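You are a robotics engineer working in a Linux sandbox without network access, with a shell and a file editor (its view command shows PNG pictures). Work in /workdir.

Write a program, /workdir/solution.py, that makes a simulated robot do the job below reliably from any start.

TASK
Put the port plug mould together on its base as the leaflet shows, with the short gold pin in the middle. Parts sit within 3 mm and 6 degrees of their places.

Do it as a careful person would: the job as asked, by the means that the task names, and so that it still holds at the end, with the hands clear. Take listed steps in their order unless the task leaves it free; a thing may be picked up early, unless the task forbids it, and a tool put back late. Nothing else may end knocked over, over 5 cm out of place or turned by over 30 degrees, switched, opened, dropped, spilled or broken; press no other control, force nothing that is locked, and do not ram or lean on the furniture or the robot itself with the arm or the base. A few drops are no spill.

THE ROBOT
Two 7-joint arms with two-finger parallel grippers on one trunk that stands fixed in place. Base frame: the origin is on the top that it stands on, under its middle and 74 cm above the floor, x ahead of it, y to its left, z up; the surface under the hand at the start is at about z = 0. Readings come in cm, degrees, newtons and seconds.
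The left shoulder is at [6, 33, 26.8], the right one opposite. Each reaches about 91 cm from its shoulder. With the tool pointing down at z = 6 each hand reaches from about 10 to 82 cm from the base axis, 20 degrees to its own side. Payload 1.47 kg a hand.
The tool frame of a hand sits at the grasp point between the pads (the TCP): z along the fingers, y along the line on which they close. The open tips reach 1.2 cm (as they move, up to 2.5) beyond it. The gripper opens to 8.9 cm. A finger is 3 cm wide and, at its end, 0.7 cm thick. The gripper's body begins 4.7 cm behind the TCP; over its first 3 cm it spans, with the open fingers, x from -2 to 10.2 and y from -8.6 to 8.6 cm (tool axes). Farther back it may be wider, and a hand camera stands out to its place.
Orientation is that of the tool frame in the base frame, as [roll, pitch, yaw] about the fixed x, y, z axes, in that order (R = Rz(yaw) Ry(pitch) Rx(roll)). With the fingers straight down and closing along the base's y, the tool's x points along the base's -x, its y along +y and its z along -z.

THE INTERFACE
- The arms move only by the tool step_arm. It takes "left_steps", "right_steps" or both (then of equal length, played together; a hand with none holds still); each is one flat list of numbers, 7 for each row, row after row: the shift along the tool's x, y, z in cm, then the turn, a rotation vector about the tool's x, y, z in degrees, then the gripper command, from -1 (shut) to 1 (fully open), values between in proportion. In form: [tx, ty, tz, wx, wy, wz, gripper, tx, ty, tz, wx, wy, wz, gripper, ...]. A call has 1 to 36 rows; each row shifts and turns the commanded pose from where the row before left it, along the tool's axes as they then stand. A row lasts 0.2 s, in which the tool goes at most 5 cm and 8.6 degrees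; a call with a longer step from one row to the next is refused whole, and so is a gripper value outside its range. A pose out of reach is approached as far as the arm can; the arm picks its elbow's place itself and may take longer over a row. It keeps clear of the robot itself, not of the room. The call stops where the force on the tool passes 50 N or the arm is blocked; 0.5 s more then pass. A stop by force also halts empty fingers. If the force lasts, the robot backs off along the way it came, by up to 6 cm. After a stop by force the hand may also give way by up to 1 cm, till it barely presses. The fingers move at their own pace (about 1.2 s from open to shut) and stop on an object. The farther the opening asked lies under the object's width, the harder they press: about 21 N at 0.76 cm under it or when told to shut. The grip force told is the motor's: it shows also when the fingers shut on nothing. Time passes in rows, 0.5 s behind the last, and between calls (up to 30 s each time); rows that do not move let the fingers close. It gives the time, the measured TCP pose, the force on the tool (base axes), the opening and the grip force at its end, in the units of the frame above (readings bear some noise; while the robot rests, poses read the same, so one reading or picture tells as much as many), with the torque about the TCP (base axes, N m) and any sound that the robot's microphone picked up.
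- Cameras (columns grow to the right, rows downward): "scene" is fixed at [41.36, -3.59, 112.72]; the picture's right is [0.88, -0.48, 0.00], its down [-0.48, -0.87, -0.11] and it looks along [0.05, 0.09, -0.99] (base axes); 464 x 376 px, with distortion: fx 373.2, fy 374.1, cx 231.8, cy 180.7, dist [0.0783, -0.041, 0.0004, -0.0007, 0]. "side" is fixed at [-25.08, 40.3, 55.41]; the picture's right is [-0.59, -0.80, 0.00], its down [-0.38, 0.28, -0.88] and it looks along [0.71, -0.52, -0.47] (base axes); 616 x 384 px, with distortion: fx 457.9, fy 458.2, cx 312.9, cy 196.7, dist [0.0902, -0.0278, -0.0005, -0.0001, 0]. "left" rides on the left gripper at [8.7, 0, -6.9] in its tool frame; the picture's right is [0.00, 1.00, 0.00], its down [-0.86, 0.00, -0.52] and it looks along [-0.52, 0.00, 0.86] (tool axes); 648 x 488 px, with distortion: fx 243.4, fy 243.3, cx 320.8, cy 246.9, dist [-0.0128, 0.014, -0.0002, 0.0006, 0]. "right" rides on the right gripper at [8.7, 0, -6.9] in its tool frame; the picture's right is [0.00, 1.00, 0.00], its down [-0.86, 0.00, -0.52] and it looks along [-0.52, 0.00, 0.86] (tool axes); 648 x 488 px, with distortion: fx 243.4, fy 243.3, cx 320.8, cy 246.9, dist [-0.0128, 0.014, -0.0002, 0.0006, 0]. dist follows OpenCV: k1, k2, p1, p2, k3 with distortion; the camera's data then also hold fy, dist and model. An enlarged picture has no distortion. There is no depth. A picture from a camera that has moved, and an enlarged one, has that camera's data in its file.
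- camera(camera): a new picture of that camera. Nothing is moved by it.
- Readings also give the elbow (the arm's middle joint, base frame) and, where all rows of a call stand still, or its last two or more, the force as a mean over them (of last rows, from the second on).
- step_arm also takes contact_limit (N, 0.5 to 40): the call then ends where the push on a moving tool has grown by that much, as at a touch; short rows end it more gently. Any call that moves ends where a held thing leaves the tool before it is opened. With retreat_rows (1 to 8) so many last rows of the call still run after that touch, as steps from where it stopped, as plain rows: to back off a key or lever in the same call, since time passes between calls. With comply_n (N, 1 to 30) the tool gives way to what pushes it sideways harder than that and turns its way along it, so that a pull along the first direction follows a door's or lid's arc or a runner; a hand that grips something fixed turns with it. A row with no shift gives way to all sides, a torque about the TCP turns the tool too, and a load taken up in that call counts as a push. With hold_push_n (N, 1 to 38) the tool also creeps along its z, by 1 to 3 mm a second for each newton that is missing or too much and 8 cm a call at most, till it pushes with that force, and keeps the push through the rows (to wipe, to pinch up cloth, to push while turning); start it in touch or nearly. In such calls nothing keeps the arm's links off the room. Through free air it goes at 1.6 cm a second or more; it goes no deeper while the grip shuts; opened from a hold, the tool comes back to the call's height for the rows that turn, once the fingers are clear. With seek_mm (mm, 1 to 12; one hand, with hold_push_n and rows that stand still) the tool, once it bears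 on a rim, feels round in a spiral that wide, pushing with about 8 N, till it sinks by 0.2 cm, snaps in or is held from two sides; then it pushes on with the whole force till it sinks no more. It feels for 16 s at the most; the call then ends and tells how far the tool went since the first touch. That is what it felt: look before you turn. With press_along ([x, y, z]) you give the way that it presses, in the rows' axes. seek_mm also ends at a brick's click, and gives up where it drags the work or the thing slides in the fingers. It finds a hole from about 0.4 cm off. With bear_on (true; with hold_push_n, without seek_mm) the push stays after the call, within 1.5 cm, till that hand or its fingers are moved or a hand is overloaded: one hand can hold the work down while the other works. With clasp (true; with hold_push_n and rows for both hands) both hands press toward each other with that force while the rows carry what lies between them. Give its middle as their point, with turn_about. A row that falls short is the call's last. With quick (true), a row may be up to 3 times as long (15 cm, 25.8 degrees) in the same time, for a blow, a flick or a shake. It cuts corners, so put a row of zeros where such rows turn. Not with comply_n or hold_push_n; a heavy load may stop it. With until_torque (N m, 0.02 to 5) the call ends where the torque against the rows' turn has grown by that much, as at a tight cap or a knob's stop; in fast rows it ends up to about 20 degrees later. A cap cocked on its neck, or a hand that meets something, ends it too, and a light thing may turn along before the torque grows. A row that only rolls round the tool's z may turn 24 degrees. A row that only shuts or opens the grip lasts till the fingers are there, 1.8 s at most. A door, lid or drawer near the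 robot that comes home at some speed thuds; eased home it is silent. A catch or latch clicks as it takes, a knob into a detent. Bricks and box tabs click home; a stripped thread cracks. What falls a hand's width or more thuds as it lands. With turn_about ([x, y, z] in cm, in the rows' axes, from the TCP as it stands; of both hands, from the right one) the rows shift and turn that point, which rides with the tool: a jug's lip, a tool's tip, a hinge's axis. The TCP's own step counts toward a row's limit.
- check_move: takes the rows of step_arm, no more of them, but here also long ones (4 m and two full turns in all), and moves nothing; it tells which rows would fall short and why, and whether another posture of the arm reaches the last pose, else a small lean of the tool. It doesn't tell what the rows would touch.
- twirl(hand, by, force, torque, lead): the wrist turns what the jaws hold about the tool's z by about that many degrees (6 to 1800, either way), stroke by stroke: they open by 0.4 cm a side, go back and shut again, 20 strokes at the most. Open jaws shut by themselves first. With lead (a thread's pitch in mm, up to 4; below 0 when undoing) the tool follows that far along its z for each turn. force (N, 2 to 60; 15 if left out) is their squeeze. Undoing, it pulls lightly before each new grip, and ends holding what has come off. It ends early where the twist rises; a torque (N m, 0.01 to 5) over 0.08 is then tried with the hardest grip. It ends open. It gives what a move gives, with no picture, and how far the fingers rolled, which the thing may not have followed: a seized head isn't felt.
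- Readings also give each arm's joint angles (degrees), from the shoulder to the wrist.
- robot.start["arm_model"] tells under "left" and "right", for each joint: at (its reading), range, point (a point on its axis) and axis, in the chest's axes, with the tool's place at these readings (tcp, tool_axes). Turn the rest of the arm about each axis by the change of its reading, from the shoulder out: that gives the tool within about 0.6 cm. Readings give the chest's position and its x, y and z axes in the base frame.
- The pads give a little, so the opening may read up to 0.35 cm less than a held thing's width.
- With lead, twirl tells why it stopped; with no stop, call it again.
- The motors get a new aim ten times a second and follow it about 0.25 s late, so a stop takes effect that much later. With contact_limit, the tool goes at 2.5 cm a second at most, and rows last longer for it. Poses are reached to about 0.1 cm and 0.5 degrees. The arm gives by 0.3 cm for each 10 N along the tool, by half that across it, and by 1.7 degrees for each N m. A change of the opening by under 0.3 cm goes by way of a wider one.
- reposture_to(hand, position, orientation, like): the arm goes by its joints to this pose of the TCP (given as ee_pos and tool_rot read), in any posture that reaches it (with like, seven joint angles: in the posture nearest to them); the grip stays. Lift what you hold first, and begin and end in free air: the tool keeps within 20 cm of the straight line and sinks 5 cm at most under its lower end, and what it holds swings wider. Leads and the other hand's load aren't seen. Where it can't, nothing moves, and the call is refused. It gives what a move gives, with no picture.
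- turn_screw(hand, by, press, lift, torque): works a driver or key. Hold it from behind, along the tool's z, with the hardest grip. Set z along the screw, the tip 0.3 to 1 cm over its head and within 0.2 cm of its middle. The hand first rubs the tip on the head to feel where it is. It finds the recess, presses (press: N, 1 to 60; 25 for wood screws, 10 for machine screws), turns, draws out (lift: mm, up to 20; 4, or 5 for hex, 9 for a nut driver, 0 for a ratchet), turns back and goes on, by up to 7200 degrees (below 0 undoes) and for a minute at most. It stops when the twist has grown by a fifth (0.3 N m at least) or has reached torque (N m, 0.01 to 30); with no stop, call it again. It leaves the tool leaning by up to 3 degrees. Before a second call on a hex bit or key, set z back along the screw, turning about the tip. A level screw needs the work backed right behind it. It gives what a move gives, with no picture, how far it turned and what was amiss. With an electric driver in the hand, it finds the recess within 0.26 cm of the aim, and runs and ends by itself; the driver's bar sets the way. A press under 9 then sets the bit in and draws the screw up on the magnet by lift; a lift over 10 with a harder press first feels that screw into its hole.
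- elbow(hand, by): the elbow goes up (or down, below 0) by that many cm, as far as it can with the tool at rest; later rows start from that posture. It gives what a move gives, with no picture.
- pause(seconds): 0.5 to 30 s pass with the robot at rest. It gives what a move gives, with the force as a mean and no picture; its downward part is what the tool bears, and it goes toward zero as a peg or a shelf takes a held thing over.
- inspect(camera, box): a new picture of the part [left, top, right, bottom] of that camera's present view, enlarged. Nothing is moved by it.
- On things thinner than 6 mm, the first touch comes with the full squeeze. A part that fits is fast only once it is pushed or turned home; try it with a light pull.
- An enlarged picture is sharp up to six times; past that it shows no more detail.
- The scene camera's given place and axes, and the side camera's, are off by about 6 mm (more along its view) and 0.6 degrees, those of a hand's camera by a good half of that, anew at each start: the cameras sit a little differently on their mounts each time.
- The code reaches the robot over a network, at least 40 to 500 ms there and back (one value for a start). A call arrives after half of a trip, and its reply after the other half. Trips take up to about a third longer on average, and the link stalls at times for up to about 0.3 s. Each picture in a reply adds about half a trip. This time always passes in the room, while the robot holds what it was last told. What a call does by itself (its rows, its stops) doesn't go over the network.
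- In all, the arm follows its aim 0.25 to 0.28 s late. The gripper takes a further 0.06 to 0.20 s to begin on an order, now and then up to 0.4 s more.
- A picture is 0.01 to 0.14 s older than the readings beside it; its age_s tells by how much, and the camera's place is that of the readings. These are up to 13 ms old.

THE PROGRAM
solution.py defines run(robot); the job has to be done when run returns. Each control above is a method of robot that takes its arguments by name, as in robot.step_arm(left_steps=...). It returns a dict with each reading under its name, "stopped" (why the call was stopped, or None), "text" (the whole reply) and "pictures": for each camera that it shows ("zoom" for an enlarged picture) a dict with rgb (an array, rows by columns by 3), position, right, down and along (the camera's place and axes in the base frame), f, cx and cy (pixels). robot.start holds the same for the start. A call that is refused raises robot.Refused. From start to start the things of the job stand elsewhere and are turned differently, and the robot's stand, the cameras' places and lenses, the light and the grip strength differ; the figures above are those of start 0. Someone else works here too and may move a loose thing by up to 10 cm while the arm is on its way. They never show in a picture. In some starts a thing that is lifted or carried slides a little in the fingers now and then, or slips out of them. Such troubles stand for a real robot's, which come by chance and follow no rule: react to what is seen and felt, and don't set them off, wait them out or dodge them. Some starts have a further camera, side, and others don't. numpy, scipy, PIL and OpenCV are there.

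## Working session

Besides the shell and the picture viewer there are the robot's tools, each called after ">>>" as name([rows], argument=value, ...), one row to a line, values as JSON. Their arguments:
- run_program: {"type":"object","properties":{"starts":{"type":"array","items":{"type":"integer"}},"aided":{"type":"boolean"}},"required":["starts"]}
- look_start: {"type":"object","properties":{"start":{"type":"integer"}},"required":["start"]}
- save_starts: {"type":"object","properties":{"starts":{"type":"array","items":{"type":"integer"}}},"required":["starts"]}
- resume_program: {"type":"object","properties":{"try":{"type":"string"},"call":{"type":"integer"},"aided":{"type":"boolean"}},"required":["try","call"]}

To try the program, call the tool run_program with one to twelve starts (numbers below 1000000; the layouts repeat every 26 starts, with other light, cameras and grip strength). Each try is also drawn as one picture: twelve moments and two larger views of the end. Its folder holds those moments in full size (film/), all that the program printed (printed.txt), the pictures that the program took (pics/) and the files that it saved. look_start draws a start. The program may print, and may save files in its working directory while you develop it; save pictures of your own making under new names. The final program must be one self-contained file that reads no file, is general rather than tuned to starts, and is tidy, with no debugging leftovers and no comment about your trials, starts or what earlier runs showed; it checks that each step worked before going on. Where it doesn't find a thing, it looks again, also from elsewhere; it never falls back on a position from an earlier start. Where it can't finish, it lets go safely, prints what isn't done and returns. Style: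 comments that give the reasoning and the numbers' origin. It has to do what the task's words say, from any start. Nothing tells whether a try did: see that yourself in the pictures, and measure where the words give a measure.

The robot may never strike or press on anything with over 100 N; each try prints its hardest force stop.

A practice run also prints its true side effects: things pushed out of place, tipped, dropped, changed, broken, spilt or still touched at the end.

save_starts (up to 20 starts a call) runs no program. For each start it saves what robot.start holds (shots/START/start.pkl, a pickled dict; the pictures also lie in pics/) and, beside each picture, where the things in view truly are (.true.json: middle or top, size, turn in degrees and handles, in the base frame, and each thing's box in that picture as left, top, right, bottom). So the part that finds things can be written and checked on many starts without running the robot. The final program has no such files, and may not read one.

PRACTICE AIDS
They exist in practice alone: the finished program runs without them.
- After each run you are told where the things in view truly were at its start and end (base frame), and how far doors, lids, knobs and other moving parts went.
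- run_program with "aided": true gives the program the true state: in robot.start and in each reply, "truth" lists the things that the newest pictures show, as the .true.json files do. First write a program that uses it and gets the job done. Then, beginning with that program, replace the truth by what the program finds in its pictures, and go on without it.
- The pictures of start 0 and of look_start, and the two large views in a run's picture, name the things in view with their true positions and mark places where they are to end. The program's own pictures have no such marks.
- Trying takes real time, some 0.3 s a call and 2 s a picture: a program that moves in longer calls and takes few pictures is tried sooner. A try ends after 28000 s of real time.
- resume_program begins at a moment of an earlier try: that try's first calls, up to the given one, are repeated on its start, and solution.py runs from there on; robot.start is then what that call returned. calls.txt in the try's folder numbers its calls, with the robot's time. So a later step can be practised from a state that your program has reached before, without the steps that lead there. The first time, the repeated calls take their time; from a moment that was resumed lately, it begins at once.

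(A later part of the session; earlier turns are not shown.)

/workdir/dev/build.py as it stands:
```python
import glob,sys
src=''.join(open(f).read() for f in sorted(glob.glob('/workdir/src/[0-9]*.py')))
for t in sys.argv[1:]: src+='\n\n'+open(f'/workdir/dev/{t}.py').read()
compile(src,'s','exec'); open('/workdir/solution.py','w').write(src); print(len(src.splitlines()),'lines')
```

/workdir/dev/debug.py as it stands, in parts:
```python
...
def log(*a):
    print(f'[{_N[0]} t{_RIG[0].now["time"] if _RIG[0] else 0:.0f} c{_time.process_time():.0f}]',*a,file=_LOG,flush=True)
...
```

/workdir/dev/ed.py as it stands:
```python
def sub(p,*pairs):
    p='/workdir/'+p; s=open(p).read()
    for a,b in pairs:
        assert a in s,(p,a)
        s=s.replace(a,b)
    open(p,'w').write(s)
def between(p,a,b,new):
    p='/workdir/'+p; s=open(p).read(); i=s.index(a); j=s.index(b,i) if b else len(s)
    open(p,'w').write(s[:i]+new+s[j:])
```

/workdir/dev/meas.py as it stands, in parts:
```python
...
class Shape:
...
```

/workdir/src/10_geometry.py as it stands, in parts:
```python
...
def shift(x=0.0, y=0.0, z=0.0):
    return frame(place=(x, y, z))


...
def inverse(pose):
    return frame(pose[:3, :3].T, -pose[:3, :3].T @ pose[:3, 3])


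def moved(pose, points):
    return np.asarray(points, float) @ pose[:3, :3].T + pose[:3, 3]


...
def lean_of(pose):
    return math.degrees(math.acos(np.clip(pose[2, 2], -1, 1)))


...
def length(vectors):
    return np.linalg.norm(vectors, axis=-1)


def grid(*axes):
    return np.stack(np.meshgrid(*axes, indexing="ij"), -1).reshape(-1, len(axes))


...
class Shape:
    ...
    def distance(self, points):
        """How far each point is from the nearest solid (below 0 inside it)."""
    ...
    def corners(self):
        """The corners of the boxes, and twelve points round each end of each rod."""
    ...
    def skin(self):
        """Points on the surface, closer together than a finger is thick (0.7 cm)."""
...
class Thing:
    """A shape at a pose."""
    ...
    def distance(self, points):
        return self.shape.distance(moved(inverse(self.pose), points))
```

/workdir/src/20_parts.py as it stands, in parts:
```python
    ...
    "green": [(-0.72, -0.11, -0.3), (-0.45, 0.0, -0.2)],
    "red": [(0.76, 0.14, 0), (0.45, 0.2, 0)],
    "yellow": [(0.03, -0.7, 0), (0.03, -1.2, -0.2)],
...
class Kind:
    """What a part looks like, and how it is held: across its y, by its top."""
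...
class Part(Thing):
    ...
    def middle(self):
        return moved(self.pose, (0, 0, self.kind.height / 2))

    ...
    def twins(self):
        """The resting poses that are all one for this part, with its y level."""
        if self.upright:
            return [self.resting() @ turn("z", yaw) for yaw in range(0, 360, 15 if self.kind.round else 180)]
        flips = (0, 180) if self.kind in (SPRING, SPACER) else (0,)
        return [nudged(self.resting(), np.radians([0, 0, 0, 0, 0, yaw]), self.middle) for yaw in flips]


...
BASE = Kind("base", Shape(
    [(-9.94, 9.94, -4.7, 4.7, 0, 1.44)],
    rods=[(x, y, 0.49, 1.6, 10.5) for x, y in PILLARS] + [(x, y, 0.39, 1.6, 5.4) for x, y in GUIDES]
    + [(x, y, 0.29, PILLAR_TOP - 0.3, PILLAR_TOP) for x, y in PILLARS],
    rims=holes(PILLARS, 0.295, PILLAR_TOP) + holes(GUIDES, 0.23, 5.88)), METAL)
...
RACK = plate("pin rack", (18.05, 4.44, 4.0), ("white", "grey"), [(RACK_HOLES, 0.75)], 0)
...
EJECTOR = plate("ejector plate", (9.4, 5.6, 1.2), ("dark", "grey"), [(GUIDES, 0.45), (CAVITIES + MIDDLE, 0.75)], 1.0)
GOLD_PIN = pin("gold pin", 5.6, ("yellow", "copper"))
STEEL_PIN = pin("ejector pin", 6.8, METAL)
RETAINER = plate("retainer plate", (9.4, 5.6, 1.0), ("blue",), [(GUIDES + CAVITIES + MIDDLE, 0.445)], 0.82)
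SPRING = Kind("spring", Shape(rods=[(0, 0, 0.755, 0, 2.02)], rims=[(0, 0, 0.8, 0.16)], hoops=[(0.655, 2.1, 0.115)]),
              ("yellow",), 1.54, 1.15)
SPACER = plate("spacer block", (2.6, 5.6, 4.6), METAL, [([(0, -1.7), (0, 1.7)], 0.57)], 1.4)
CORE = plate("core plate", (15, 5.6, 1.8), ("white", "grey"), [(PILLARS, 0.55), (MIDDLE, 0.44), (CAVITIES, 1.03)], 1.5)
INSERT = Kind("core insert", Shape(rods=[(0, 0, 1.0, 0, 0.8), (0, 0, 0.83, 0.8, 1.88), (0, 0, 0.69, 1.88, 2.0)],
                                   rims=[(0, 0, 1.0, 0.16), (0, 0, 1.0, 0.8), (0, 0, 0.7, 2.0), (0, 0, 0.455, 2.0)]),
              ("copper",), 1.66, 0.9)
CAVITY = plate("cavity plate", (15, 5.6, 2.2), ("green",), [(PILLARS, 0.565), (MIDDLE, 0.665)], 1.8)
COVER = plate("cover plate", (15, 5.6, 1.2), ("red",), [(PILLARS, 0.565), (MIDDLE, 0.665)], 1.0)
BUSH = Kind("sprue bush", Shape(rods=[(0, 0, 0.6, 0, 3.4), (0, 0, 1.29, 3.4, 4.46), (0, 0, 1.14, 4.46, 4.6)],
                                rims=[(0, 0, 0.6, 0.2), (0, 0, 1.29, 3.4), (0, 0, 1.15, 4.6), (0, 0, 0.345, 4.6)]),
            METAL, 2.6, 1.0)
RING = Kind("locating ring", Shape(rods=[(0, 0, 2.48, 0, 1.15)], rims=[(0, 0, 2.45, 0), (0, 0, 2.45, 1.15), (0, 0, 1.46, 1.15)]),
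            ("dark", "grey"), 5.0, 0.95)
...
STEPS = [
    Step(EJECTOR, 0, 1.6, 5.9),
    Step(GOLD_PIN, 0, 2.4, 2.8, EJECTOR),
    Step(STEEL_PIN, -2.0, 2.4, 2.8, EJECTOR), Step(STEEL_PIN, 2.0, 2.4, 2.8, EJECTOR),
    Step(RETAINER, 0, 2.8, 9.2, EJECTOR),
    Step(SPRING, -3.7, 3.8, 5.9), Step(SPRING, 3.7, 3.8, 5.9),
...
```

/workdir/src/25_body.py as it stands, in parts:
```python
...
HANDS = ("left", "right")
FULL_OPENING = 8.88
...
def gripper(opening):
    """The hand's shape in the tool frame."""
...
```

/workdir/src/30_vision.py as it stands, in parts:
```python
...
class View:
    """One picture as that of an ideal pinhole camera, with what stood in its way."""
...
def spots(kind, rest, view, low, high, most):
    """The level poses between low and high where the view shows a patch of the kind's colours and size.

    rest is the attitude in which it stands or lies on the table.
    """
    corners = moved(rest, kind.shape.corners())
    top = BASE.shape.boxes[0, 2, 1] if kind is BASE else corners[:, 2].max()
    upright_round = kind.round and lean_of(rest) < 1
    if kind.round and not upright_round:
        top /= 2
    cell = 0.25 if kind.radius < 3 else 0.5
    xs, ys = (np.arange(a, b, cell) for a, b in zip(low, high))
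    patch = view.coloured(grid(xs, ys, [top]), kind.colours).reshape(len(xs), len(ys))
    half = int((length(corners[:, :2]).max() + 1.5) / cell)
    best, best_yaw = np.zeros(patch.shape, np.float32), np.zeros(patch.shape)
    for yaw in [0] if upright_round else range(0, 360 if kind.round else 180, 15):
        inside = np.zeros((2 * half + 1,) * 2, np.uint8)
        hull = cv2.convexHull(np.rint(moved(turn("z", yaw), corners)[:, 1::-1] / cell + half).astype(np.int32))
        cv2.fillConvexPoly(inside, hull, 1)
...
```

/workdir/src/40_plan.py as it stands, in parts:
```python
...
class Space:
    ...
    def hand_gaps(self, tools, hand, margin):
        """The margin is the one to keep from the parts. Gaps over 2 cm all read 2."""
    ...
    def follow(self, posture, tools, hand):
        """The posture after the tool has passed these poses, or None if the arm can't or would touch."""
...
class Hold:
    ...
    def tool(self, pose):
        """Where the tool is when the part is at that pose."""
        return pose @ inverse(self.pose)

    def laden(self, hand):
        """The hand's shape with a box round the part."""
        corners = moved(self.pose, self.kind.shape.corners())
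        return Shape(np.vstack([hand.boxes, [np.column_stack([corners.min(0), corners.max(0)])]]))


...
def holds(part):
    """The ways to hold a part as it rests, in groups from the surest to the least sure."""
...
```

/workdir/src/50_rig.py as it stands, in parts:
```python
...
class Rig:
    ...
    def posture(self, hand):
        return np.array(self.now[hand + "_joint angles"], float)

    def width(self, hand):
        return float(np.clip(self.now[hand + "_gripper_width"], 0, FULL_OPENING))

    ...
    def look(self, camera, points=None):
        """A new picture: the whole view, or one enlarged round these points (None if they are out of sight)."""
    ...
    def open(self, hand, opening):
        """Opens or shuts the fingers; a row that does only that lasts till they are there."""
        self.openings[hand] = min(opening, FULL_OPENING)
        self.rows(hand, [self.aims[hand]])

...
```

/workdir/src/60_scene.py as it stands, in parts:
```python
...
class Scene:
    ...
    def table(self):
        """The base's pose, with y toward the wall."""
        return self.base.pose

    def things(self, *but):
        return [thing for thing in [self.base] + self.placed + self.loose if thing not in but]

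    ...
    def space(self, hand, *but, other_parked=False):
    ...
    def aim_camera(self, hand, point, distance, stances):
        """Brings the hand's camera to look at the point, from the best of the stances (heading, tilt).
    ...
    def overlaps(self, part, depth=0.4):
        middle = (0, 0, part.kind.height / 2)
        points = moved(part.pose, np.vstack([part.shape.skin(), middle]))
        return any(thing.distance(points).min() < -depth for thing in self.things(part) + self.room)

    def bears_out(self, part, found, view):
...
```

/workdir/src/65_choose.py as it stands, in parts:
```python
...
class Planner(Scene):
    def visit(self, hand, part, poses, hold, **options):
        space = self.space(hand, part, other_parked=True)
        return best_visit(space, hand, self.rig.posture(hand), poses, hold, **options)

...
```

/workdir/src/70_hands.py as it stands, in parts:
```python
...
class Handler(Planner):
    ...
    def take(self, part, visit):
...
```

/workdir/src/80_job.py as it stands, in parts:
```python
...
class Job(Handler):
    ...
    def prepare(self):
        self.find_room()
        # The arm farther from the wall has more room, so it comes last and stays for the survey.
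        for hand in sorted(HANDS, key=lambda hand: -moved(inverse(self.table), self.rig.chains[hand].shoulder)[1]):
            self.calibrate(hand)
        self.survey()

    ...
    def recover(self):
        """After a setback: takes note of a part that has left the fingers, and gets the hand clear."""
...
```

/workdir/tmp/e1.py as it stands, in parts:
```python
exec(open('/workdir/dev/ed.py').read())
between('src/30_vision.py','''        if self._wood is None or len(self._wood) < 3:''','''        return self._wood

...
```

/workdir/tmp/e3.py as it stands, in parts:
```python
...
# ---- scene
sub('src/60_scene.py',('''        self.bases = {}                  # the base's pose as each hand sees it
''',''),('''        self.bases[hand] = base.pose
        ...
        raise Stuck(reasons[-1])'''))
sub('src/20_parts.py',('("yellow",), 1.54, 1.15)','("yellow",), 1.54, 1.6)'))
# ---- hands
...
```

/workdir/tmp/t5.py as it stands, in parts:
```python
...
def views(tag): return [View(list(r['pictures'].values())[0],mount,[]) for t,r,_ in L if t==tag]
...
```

View /workdir/tmp/a.png

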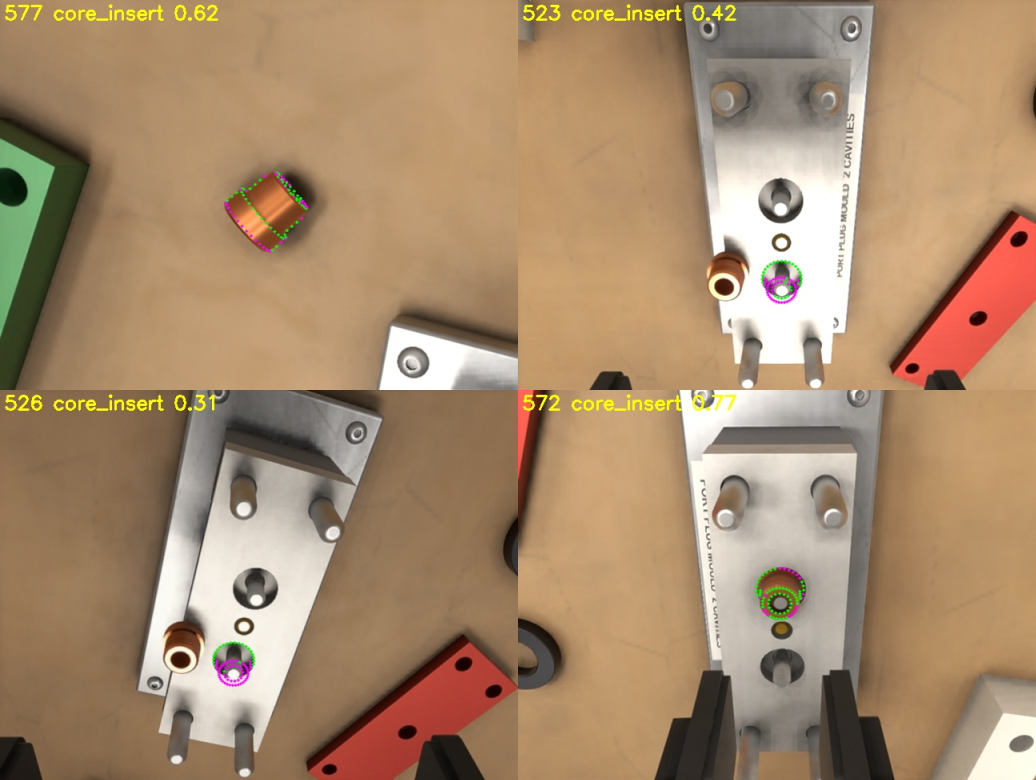

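```bash
cd /workdir; export OMP_NUM_THREADS=1; cp -r src src_bak3; cat > tmp/e2.py <<'E'
exec(open('/workdir/dev/ed.py').read())
sub('src/30_vision.py',('''    top = BASE.shape.boxes[0, 2, 1] if kind is BASE else corners[:, 2].max()
    upright_round = kind.round and lean_of(rest) < 1
    if kind.round and not upright_round:
        top /= 2
''','''    # Seen aslant, a patch is centred on the part's middle. The base's is that of its plate alone.
    top = BASE.shape.boxes[0, 2, 1] if kind is BASE else corners[:, 2].max() / 2
    upright_round = kind.round and lean_of(rest) < 1
'''))
sub('src/60_scene.py',('''        middle = (0, 0, part.kind.height / 2)
        points = moved(part.pose, np.vstack([part.shape.skin(), middle]))
        return any(thing.distance(points).min() < -depth for thing in self.things(part) + self.room)
''','''        skin = moved(part.pose, part.shape.skin())
        return any(thing.distance(skin).min() < -depth or thing.distance(part.middle[None])[0] < 0
                   for thing in self.things(part) + self.room)
'''))
sub('src/20_parts.py',('"red": [(0.76, 0.14, 0), (0.45, 0.2, 0)],','"red": [(0.76, 0.14, 0), (0.45, 0.2, 0), (0.1, 0.24, 0.1)],'))
E
python3 tmp/e2.py
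cat >> dev/debug.py <<'E'
class _P(_pickle.Pickler):
    def __init__(s,f):
        super().__init__(f); G=globals(); s.ids={id(v):k for k,v in G.items() if isinstance(v,(Kind,Shape)) or (isinstance(v,type) and v.__module__==Kind.__module__)}
        s.ids.update({id(v.shape):k+'.shape' for k,v in G.items() if isinstance(v,Kind)}); s.ids.update({id(x):f'STEPS[{i}]' for i,x in enumerate(STEPS)})
    def persistent_id(s,o): return 'None' if isinstance(o,_Spy) else s.ids.get(id(o))
class _U(_pickle.Unpickler):
    def persistent_load(s,k): return eval(k,globals())
def _vs(s): d=dict(s.__dict__); d.update(_slopes={},_colours=None,_covered=None); return d
View.__getstate__=_vs
def _dump(o,name):
    with open(name,'wb') as f: _P(f).dump(o)
def _load(name): return _U(open(name,'rb')).load()
E
cat > dev/exp8.py <<'E'
# ---- experiment: drop the parts and take pictures of where they land ----
def run(robot):
    job=Job(robot); rig=job.rig; job.prepare(); rng=np.random.default_rng(int(_os.getcwd().split('start')[-1]))
    parts=[p for p in job.loose if p.kind is not RACK]; parts.sort(key=lambda p:(p.kind.radius>4)+rng.random()*1.3); k=0
    for part in parts:
        if part not in job.loose: continue
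        try:
            up=next((v for g in holds(part)[:2] for h in g for hand in sorted(HANDS,key=lambda h:h!=job.hand) for v in [job.visit(hand,part,part.twins(),h)] if v),None)
            if not up: continue
            job.take(part,up); hand=job.hand; T=rig.aims[hand]
            share=rng.uniform(0.15,0.7) if rng.random()<0.7 else None
            to=job.table[:3,3]-T[:3,3]; to[2]=0
            way=to*share if share else to*(1-rng.uniform(0,7)/length(to))
            low=rng.random()<0.4; sp=job.space(hand); shape=job.hold.laden(gripper(rig.width(hand)))
            n=max(int(length(way)/3),2)
            for dz in ((-8,0) if low else (0,)):
                line=np.array([shift(*(way*s),)@shift(z=dz)@T for s in np.linspace(0,1,n+1)])
                ok=sp.hand_gaps(line,shape,0.8).min()>0 and sp.follow(rig.posture(hand),line,shape) is not None
                if ok: break
            if not ok: line=np.array([T]*3); dz=0
            rig.line(hand,line[0]); numbers=[]; prev=rig.aims[hand]
            for i,p in enumerate(line[1:]):
                st=inverse(prev)@p; prev=p; numbers+=[*st[:3,3],0,0,0,1 if i>=len(line)-3 else -1]
            rig.now=rig.robot.step_arm(**{hand+'_steps':[float(x) for x in numbers]}); rig.aims[hand]=rig.tool(hand); job.held=None; rig.open(hand,FULL_OPENING)
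            if dz: rig.line(hand,shift(z=8)@rig.aims[hand])
            rig.now=rig.robot.pause(seconds=2); at=rig.tool(hand)[:3,3]*(1,1,0)
            rig.look(hand); name=[a for a,b in NAMES.items() if b is part.kind][0]
            mine=lambda:min([t for t in rig.robot.truth if t['name']==name and not any(p.kind is part.kind and length(p.middle-t['centre'])<0.7 for p in job.loose+done)],key=lambda t:length(np.array(t['centre'])-at),default=None)
            t=mine(); point=(np.array(t['centre'])*(1,1,0)+np.append(rng.normal(size=2)*2.5,0) if t else at)+(0,0,2); views=[]
            for hs in (range(-110,-49,20),range(-20,21,20),range(50,111,20)):
                if job.aim_camera(hand,point,30,[(h,tl) for h in hs for tl in (0,-10)]):
                    views.append(rig.look(hand,point+grid([-11,11],[-11,11],[0]))); t=mine() or t
            log('DROP',k,part.kind.name,'low' if dz else 'high','at',at,'way',way,t,len(views)); print('DROP',k,part.kind.name,'low' if dz else 'high',at.round(0),t and (t['centre'],t['tilt'],t['yaw']))
            _dump(dict(kind=part.kind,views=views,point=point,things=job.things(),room=job.room[:3],truth=t,all=rig.robot.truth,table=job.table),f'drop{k:02d}.pkl'); k+=1
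            if t:
                r=max(part.kind.radius,part.kind.height/2)*0.8; c=t['centre']
                job.room=job.room+[Thing(Shape(rods=[(c[0],c[1],r,0,t['foot_top_z'][1])]))]; done.append(Part(part.kind,shift(*c)@shift(z=-part.kind.height/2)))
        except Setback as e:
            log('SETBACK',e)
            with contextlib.suppress(Setback): job.recover()
            if job.held: job.held=None; rig.open(job.hand,FULL_OPENING)
done=[]
Scene.spot_parts_=Scene.spot_parts
def _cr(s,hand,place): pass
Scene.check_round=_cr
NAMES={'cavity plate':CAVITY,'core insert':INSERT,'core plate':CORE,'cover plate':COVER,'ejector pin':STEEL_PIN,'ejector plate':EJECTOR,'locating ring':RING,'retainer plate':RETAINER,'return spring':SPRING,'spacer block':SPACER,'sprue bush':BUSH,'sprue puller':GOLD_PIN}
E
python3 dev/build.py debug exp8
```

```text
2140 lines
```

>>> run_program(starts=[40,68,31,75], aided=true)

```text
start 40: the program ran to its end; ended at 555 s after 435 calls; force stops 0; side effects: none; picture: runs/020_start40/film.png
truly, at the start (base frame, cm): ejector plate middle [5.4, -12.6, 0.6], turned 1.0 degrees; retainer plate middle [22.0, 14.6, 0.5], turned 68.0 degrees; core plate middle [10.9, 12.4, 0.9], turned -84.0 degrees; cavity plate middle [21.9, -20.4, 1.1], turned 118.0 degrees; cover plate middle [47.5, -16.5, 0.6], turned -8.0 degrees; sprue puller middle [62.3, 14.0, 5.4], turned 13.0 degrees; spacer block middle [80.0, -9.6, 2.3], turned -149.0 degrees; ejector pin middle [57.9, 12.9, 6.0], turned 13.0 degrees; return spring middle [59.4, -8.8, 1.2], turned 1.0 degrees; core insert middle [54.0, -3.8, 1.0], turned 95.0 degrees; spacer block middle [40.4, 13.4, 2.3], turned -69.0 degrees; ejector pin middle [66.7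, 15.0, 6.0], turned 13.0 degrees; return spring middle [66.2, 1.4, 1.2], turned 106.0 degrees; core insert middle [33.0, 8.9, 1.0], turned -166.0 degrees; sprue bush middle [65.2, -8.8, 2.3], turned 24.0 degrees; locating ring middle [82.5, 7.1, 0.6], turned 64.0 degrees
truly, at the end (base frame, cm): ejector plate middle [5.4, -12.6, 0.6], turned 1.0 degrees; retainer plate middle [22.0, 14.7, 0.5], turned 68.0 degrees; core plate middle [15.8, 11.1, 1.5], turned -95.0 degrees; cavity plate middle [30.0, -12.1, 1.1], turned 117.0 degrees; cover plate middle [45.0, -10.5, 0.6], turned -3.0 degrees; sprue puller middle [59.7, 3.9, 0.6], turned -175.0 degrees; spacer block middle [71.2, -9.0, 2.3], turned -149.0 degrees; ejector pin middle [52.2, 3.6, 0.6], turned -160.0 degrees; return spring middle [62.0, -3.7, 0.8], turned 151.0 degrees; core insert middle [61.5, 4.6, 0.9], turned 133.0 degrees; spacer block middle [37.2, 11.7, 2.8], turned -69.0 degrees; ejector pin middle [62.8, -1.2, 0.6], turned 36.0 degrees; return spring middle [66.2, 1.4, 1.2], turned 106.0 degrees; core insert middle [29.2, 7.6, 1.0], turned -162.0 degrees; sprue bush middle [65.2, -8.6, 2.3], turned 17.0 degrees; locating ring middle [82.5, 7.1, 0.6], turned 64.0 degrees
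DROP 0 ejector pin high [52.  6.  0.] ([62.5, -1.4, 0.6], 93, 35.0)
DROP 1 ejector pin high [50.  7.  0.] ([53.9, 3.9, 0.6], 93, 11.0)
DROP 2 spring high [54. -6.  0.] ([57.1, -2.0, 0.8], 90, -10.0)
DROP 3 core insert low [35.  6.  0.] ([32.1, 8.8, 1.0], 0, -174.0)
DROP 4 spacer block high [66. -8.  0.] ([71.2, -9.0, 2.3], 0, -149.0)
DROP 5 core insert low [51. -3.  0.] ([61.6, 4.6, 1.0], 100, 140.0)
DROP 6 gold pin high [52.  7.  0.] ([59.7, 3.9, 0.6], 93, -175.0)
DROP 7 spacer block low [41.  8.  0.] ([37.2, 11.7, 2.8], 90, -69.0)
DROP 8 cover plate high [43. -6.  0.] ([45.0, -10.5, 0.6], 0, -3.0)
DROP 9 cavity plate high [ 31. -10.   0.] ([30.0, -12.1, 1.1], 0, 117.0)

start 68: the program ran to its end; ended at 619 s after 408 calls; force stops 0; side effects: md core was dropped, not set down; md ejector was dropped, not set down; md ring was dropped, not set down; md cavity was dropped, not set down; md bush was dropped, not set down; picture: runs/020_start68/film.png
truly, at the start (base frame, cm): ejector plate middle [71.0, 25.7, 0.6], turned -61.0 degrees; retainer plate middle [61.3, 49.0, 0.5], turned 82.0 degrees; core plate middle [54.7, 15.8, 0.9], turned -127.0 degrees; cavity plate middle [46.6, 37.3, 1.1], turned 159.0 degrees; cover plate middle [33.3, 28.5, 0.6], turned -162.0 degrees; sprue puller middle [31.1, -0.5, 5.4], turned -150.0 degrees; spacer block middle [8.1, -21.9, 2.3], turned -170.0 degrees; ejector pin middle [35.0, 1.7, 6.0], turned -150.0 degrees; return spring middle [28.4, -15.2, 1.2], turned 122.0 degrees; core insert middle [25.1, 5.3, 1.0], turned -116.0 degrees; spacer block middle [-6.3, -9.4, 2.3], turned -112.0 degrees; ejector pin middle [27.2, -2.8, 6.0], turned -150.0 degrees; return spring middle [21.6, 8.7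, 1.2], turned 144.0 degrees; core insert middle [16.2, 5.1, 1.0], turned -158.0 degrees; sprue bush middle [43.4, 6.9, 2.3], turned 82.0 degrees; locating ring middle [20.4, -13.4, 0.6], turned 64.0 degrees
truly, at the end (base frame, cm): ejector plate middle [62.8, 23.2, 0.6], turned -37.0 degrees; retainer plate middle [58.2, 46.5, 0.5], turned 65.0 degrees; core plate middle [54.8, 15.8, 0.9], turned -127.0 degrees; cavity plate middle [40.4, 24.9, 2.4], turned 164.0 degrees; cover plate middle [33.1, 29.1, 0.6], turned -158.0 degrees; sprue puller middle [31.3, 0.2, 6.8], turned -156.0 degrees; spacer block middle [8.1, -21.9, 2.3], turned -170.0 degrees; ejector pin middle [35.0, 1.7, 6.0], turned -150.0 degrees; return spring middle [30.7, -4.2, 1.2], turned 102.0 degrees; core insert middle [29.3, 2.2, 1.0], turned 109.0 degrees; spacer block middle [8.3, -10.7, 2.3], turned -114.0 degrees; ejector pin middle [23.0, 0.9, 0.6], turned -138.0 degrees; return spring middle [21.6, 8.7, 1.2], turned 144.0 degrees; core insert middle [15.4, 5.2, 1.0], turned -161.0 degrees; sprue bush middle [34.2, 14.3, 3.9], turned -5.0 degrees; locating ring middle [18.4, 5.6, 1.5], turned 100.0 degrees
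DROP 0 core insert high [30. 10.  0.] ([29.0, 2.3, 0.9], 99, 125.0)
DROP 1 gold pin low [32.  5.  0.] ([31.3, 0.2, 6.8], 0, -156.0)
DROP 2 ejector pin high [29.  1.  0.] ([22.9, 0.8, 0.6], 93, -117.0)
DROP 3 locating ring high [29.  4.  0.] ([18.4, 5.6, 1.5], 25, 100.0)
DROP 4 spacer block high [  8. -11.   0.] ([8.3, -10.7, 2.3], 0, -114.0)
DROP 5 spring high [31. -1.  0.] ([30.7, -4.2, 1.2], 0, 102.0)
DROP 6 retainer plate low [56. 42.  0.] ([58.2, 46.5, 0.5], 0, 65.0)
DROP 7 sprue bush high [36. 13.  0.] ([34.2, 14.3, 3.9], 180, -5.0)
DROP 8 cavity plate high [37. 18.  0.] ([40.4, 24.9, 2.4], 168, 164.0)
DROP 9 ejector plate high [56. 21.  0.] ([62.0, 22.3, 1.6], 22, -41.0)
DROP 10 core plate high [46. 15.  0.] ([54.8, 15.8, 0.9], 0, -127.0)

start 31: the program ran to its end; ended at 716 s after 521 calls; force stops 0; side effects: md spacer was dropped, not set down; md ring was dropped, not set down; md cover was dropped, not set down; md cavity was dropped, not set down; picture: runs/020_start31/film.png
truly, at the start (base frame, cm): ejector plate middle [69.2, 5.4, 0.6], turned 161.0 degrees; retainer plate middle [66.0, -6.0, 0.5], turned 96.0 degrees; core plate middle [68.7, -16.3, 0.9], turned -177.0 degrees; cavity plate middle [68.8, 25.2, 1.1], turned -74.0 degrees; cover plate middle [49.4, 18.9, 0.6], turned -161.0 degrees; sprue puller middle [34.2, -12.8, 5.4], turned 163.0 degrees; spacer block middle [31.1, 0.5, 2.3], turned 91.0 degrees; ejector pin middle [38.6, -14.0, 6.0], turned 163.0 degrees; return spring middle [15.2, -11.0, 1.2], turned -160.0 degrees; core insert middle [50.0, 7.6, 1.0], turned 157.0 degrees; spacer block middle [46.2, -9.5, 2.3], turned -160.0 degrees; ejector pin middle [29.9, -11.5, 6.0], turned 163.0 degrees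; return spring middle [4.4, -6.7, 1.2], turned 56.0 degrees; core insert middle [45.6, -17.9, 1.0], turned -56.0 degrees; sprue bush middle [7.8, -18.8, 2.3], turned -68.0 degrees; locating ring middle [11.4, 13.9, 0.6], turned 75.0 degrees
truly, at the end (base frame, cm): ejector plate middle [68.6, 1.2, 2.8], turned -9.0 degrees; retainer plate middle [66.0, -6.0, 0.5], turned 96.0 degrees; core plate middle [62.1, -13.3, 1.4], turned 160.0 degrees; cavity plate middle [70.0, 24.8, 1.1], turned -81.0 degrees; cover plate middle [49.2, 13.2, 0.6], turned -160.0 degrees; sprue puller middle [37.4, -6.0, 0.6], turned -175.0 degrees; spacer block middle [26.1, -1.0, 2.3], turned 170.0 degrees; ejector pin middle [46.1, -5.9, 0.6], turned 108.0 degrees; return spring middle [24.6, -8.1, 5.2], turned -149.0 degrees; core insert middle [50.0, 7.6, 1.0], turned 157.0 degrees; spacer block middle [46.8, -11.0, 1.3], turned -63.0 degrees; ejector pin middle [48.8, -7.1, 0.5], turned -93.0 degrees; return spring middle [31.3, -2.6, 1.2], turned 91.0 degrees; core insert middle [53.1, -14.9, 1.0], turned -63.0 degrees; sprue bush middle [7.8, -18.8, 2.3], turned -68.0 degrees; locating ring middle [39.2, 4.9, 1.6], turned 82.0 degrees
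DROP 0 spacer block low [37.  0.  0.] ([26.1, -1.0, 2.3], 0, 170.0)
DROP 1 spacer block high [48. -3.  0.] ([46.8, -11.0, 1.3], 90, -12.0)
DROP 2 locating ring high [46.  2.  0.] ([39.2, 4.9, 1.6], 28, 82.0)
DROP 3 ejector pin high [46. -2.  0.] ([48.4, -4.0, 2.0], 90, 127.0)
DROP 4 core insert high [48. -8.  0.] ([53.1, -14.9, 1.0], 0, -63.0)
DROP 5 spring high [28. -7.  0.] ([24.6, -8.1, 5.2], 0, -149.0)
DROP 6 spring high [36. -2.  0.] ([31.3, -2.6, 1.2], 0, 91.0)
DROP 7 gold pin low [42. -6.  0.] ([37.4, -6.0, 0.6], 94, -175.0)
DROP 8 cover plate high [49. 10.  0.] ([49.2, 13.2, 0.6], 0, -160.0)
DROP 9 ejector pin high [45. -5.  0.] ([46.1, -5.9, 0.6], 93, 108.0)
DROP 10 core plate low [58. -7.  0.] ([62.1, -13.3, 1.4], 11, 160.0)
DROP 11 ejector plate high [51.  1.  0.] ([68.6, 1.2, 2.8], 90, -9.0)
DROP 12 cavity plate high [64. 19.  0.] ([70.0, 24.8, 1.1], 0, -81.0)

start 75: the program ran to its end; ended at 648 s after 477 calls; force stops 0; side effects: none; picture: runs/020_start75/film.png
truly, at the start (base frame, cm): ejector plate middle [67.0, 9.8, 0.6], turned 91.0 degrees; retainer plate middle [85.8, -7.8, 0.5], turned -165.0 degrees; core plate middle [62.7, -10.9, 0.9], turned 7.0 degrees; cavity plate middle [52.5, 24.0, 1.1], turned 136.0 degrees; cover plate middle [45.7, -12.3, 0.6], turned 66.0 degrees; sprue puller middle [24.7, -14.6, 5.4], turned 151.0 degrees; spacer block middle [11.8, 14.8, 2.3], turned -141.0 degrees; ejector pin middle [28.7, -16.8, 6.0], turned 151.0 degrees; return spring middle [1.4, -10.1, 1.2], turned 51.0 degrees; core insert middle [9.2, -11.3, 1.0], turned -29.0 degrees; spacer block middle [18.5, -0.2, 2.3], turned -132.0 degrees; ejector pin middle [20.8, -12.4, 6.0], turned 151.0 degrees; return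 spring middle [12.6, 21.8, 1.2], turned 134.0 degrees; core insert middle [8.8, -4.6, 1.0], turned 105.0 degrees; sprue bush middle [34.5, 11.3, 2.3], turned -57.0 degrees; locating ring middle [25.8, 14.6, 0.6], turned -75.0 degrees
truly, at the end (base frame, cm): ejector plate middle [15.4, 12.2, 0.6], turned -172.0 degrees; retainer plate middle [85.8, -7.8, 0.5], turned -165.0 degrees; core plate middle [54.8, -10.3, 1.6], turned 41.0 degrees; cavity plate middle [48.3, 16.1, 1.1], turned 135.0 degrees; cover plate middle [44.1, -6.6, 1.7], turned -14.0 degrees; sprue puller middle [36.8, -6.9, 0.5], turned -117.0 degrees; spacer block middle [32.9, 11.6, 1.3], turned 10.0 degrees; ejector pin middle [19.6, -21.9, 0.6], turned -66.0 degrees; return spring middle [7.4, 0.4, 0.8], turned 70.0 degrees; core insert middle [21.6, -5.6, 1.0], turned -30.0 degrees; spacer block middle [34.4, -11.8, 1.3], turned -22.0 degrees; ejector pin middle [26.1, -7.8, 0.6], turned 11.0 degrees; return spring middle [25.7, 10.7, 0.8], turned -174.0 degrees; core insert middle [25.0, -9.6, 0.9], turned 95.0 degrees; sprue bush middle [38.4, 13.6, 1.0], turned -36.0 degrees; locating ring middle [32.7, 21.6, 0.6], turned -74.0 degrees
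DROP 0 spring high [35.  4.  0.] ([29.4, 9.5, 0.8], 90, 11.0)
DROP 1 gold pin low [38. -1.  0.] ([35.1, -7.4, 0.6], 94, -170.0)
DROP 2 ejector pin high [34. -3.  0.] ([30.7, -5.3, 1.7], 72, 60.0)
DROP 3 spring high [25. -4.  0.] ([7.4, 0.4, 0.8], 90, 70.0)
DROP 4 spacer block high [34.  3.  0.] ([32.9, 11.6, 1.3], 90, 14.0)
DROP 5 ejector pin high [ 29. -17.   0.] ([19.6, -21.9, 0.6], 93, -66.0)
DROP 6 core insert high [35. -0.  0.] ([25.1, -9.4, 1.0], 100, 102.0)
DROP 7 cover plate high [42. -4.  0.] ([44.2, -6.0, 1.8], 14, -16.0)
DROP 8 cavity plate low [46. 12.  0.] ([48.3, 16.1, 1.1], 0, 135.0)
DROP 9 spacer block high [35.  0.  0.] ([34.4, -11.8, 1.3], 90, -22.0)
DROP 10 core insert low [27. -4.  0.] ([21.6, -5.6, 1.0], 0, -30.0)
DROP 11 core plate high [50. -5.  0.] ([54.8, -10.3, 1.6], 15, 41.0)
DROP 12 ejector plate high [42.  1.  0.] ([15.4, 12.2, 0.6], 180, -172.0)
```

```bash
cd /workdir; ls; wc -l src/*.py; ls runs | tail -30
```

```text
dev
pics
runs
shots
solution.py
src
src_bak1
src_bak2
src_bak3
start0
tmp
   213 src/10_geometry.py
   156 src/20_parts.py
   131 src/25_body.py
   322 src/30_vision.py
   303 src/40_plan.py
   158 src/50_rig.py
   255 src/60_scene.py
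   134 src/65_choose.py
   231 src/70_hands.py
   119 src/80_job.py
  2022 total
008_start16
009_start16
010_start16
010_start20
011_start0
012_start16
013_start16
014_start0
014_start10
014_start16
014_start18
014_start20
014_start9
015_start27
015_start28
015_start29
015_start30
015_start31
015_start33
015_start35
015_start36
015_start42
015_start44
015_start46
015_start50
016_start10
020_start31
020_start40
020_start68
020_start75
```

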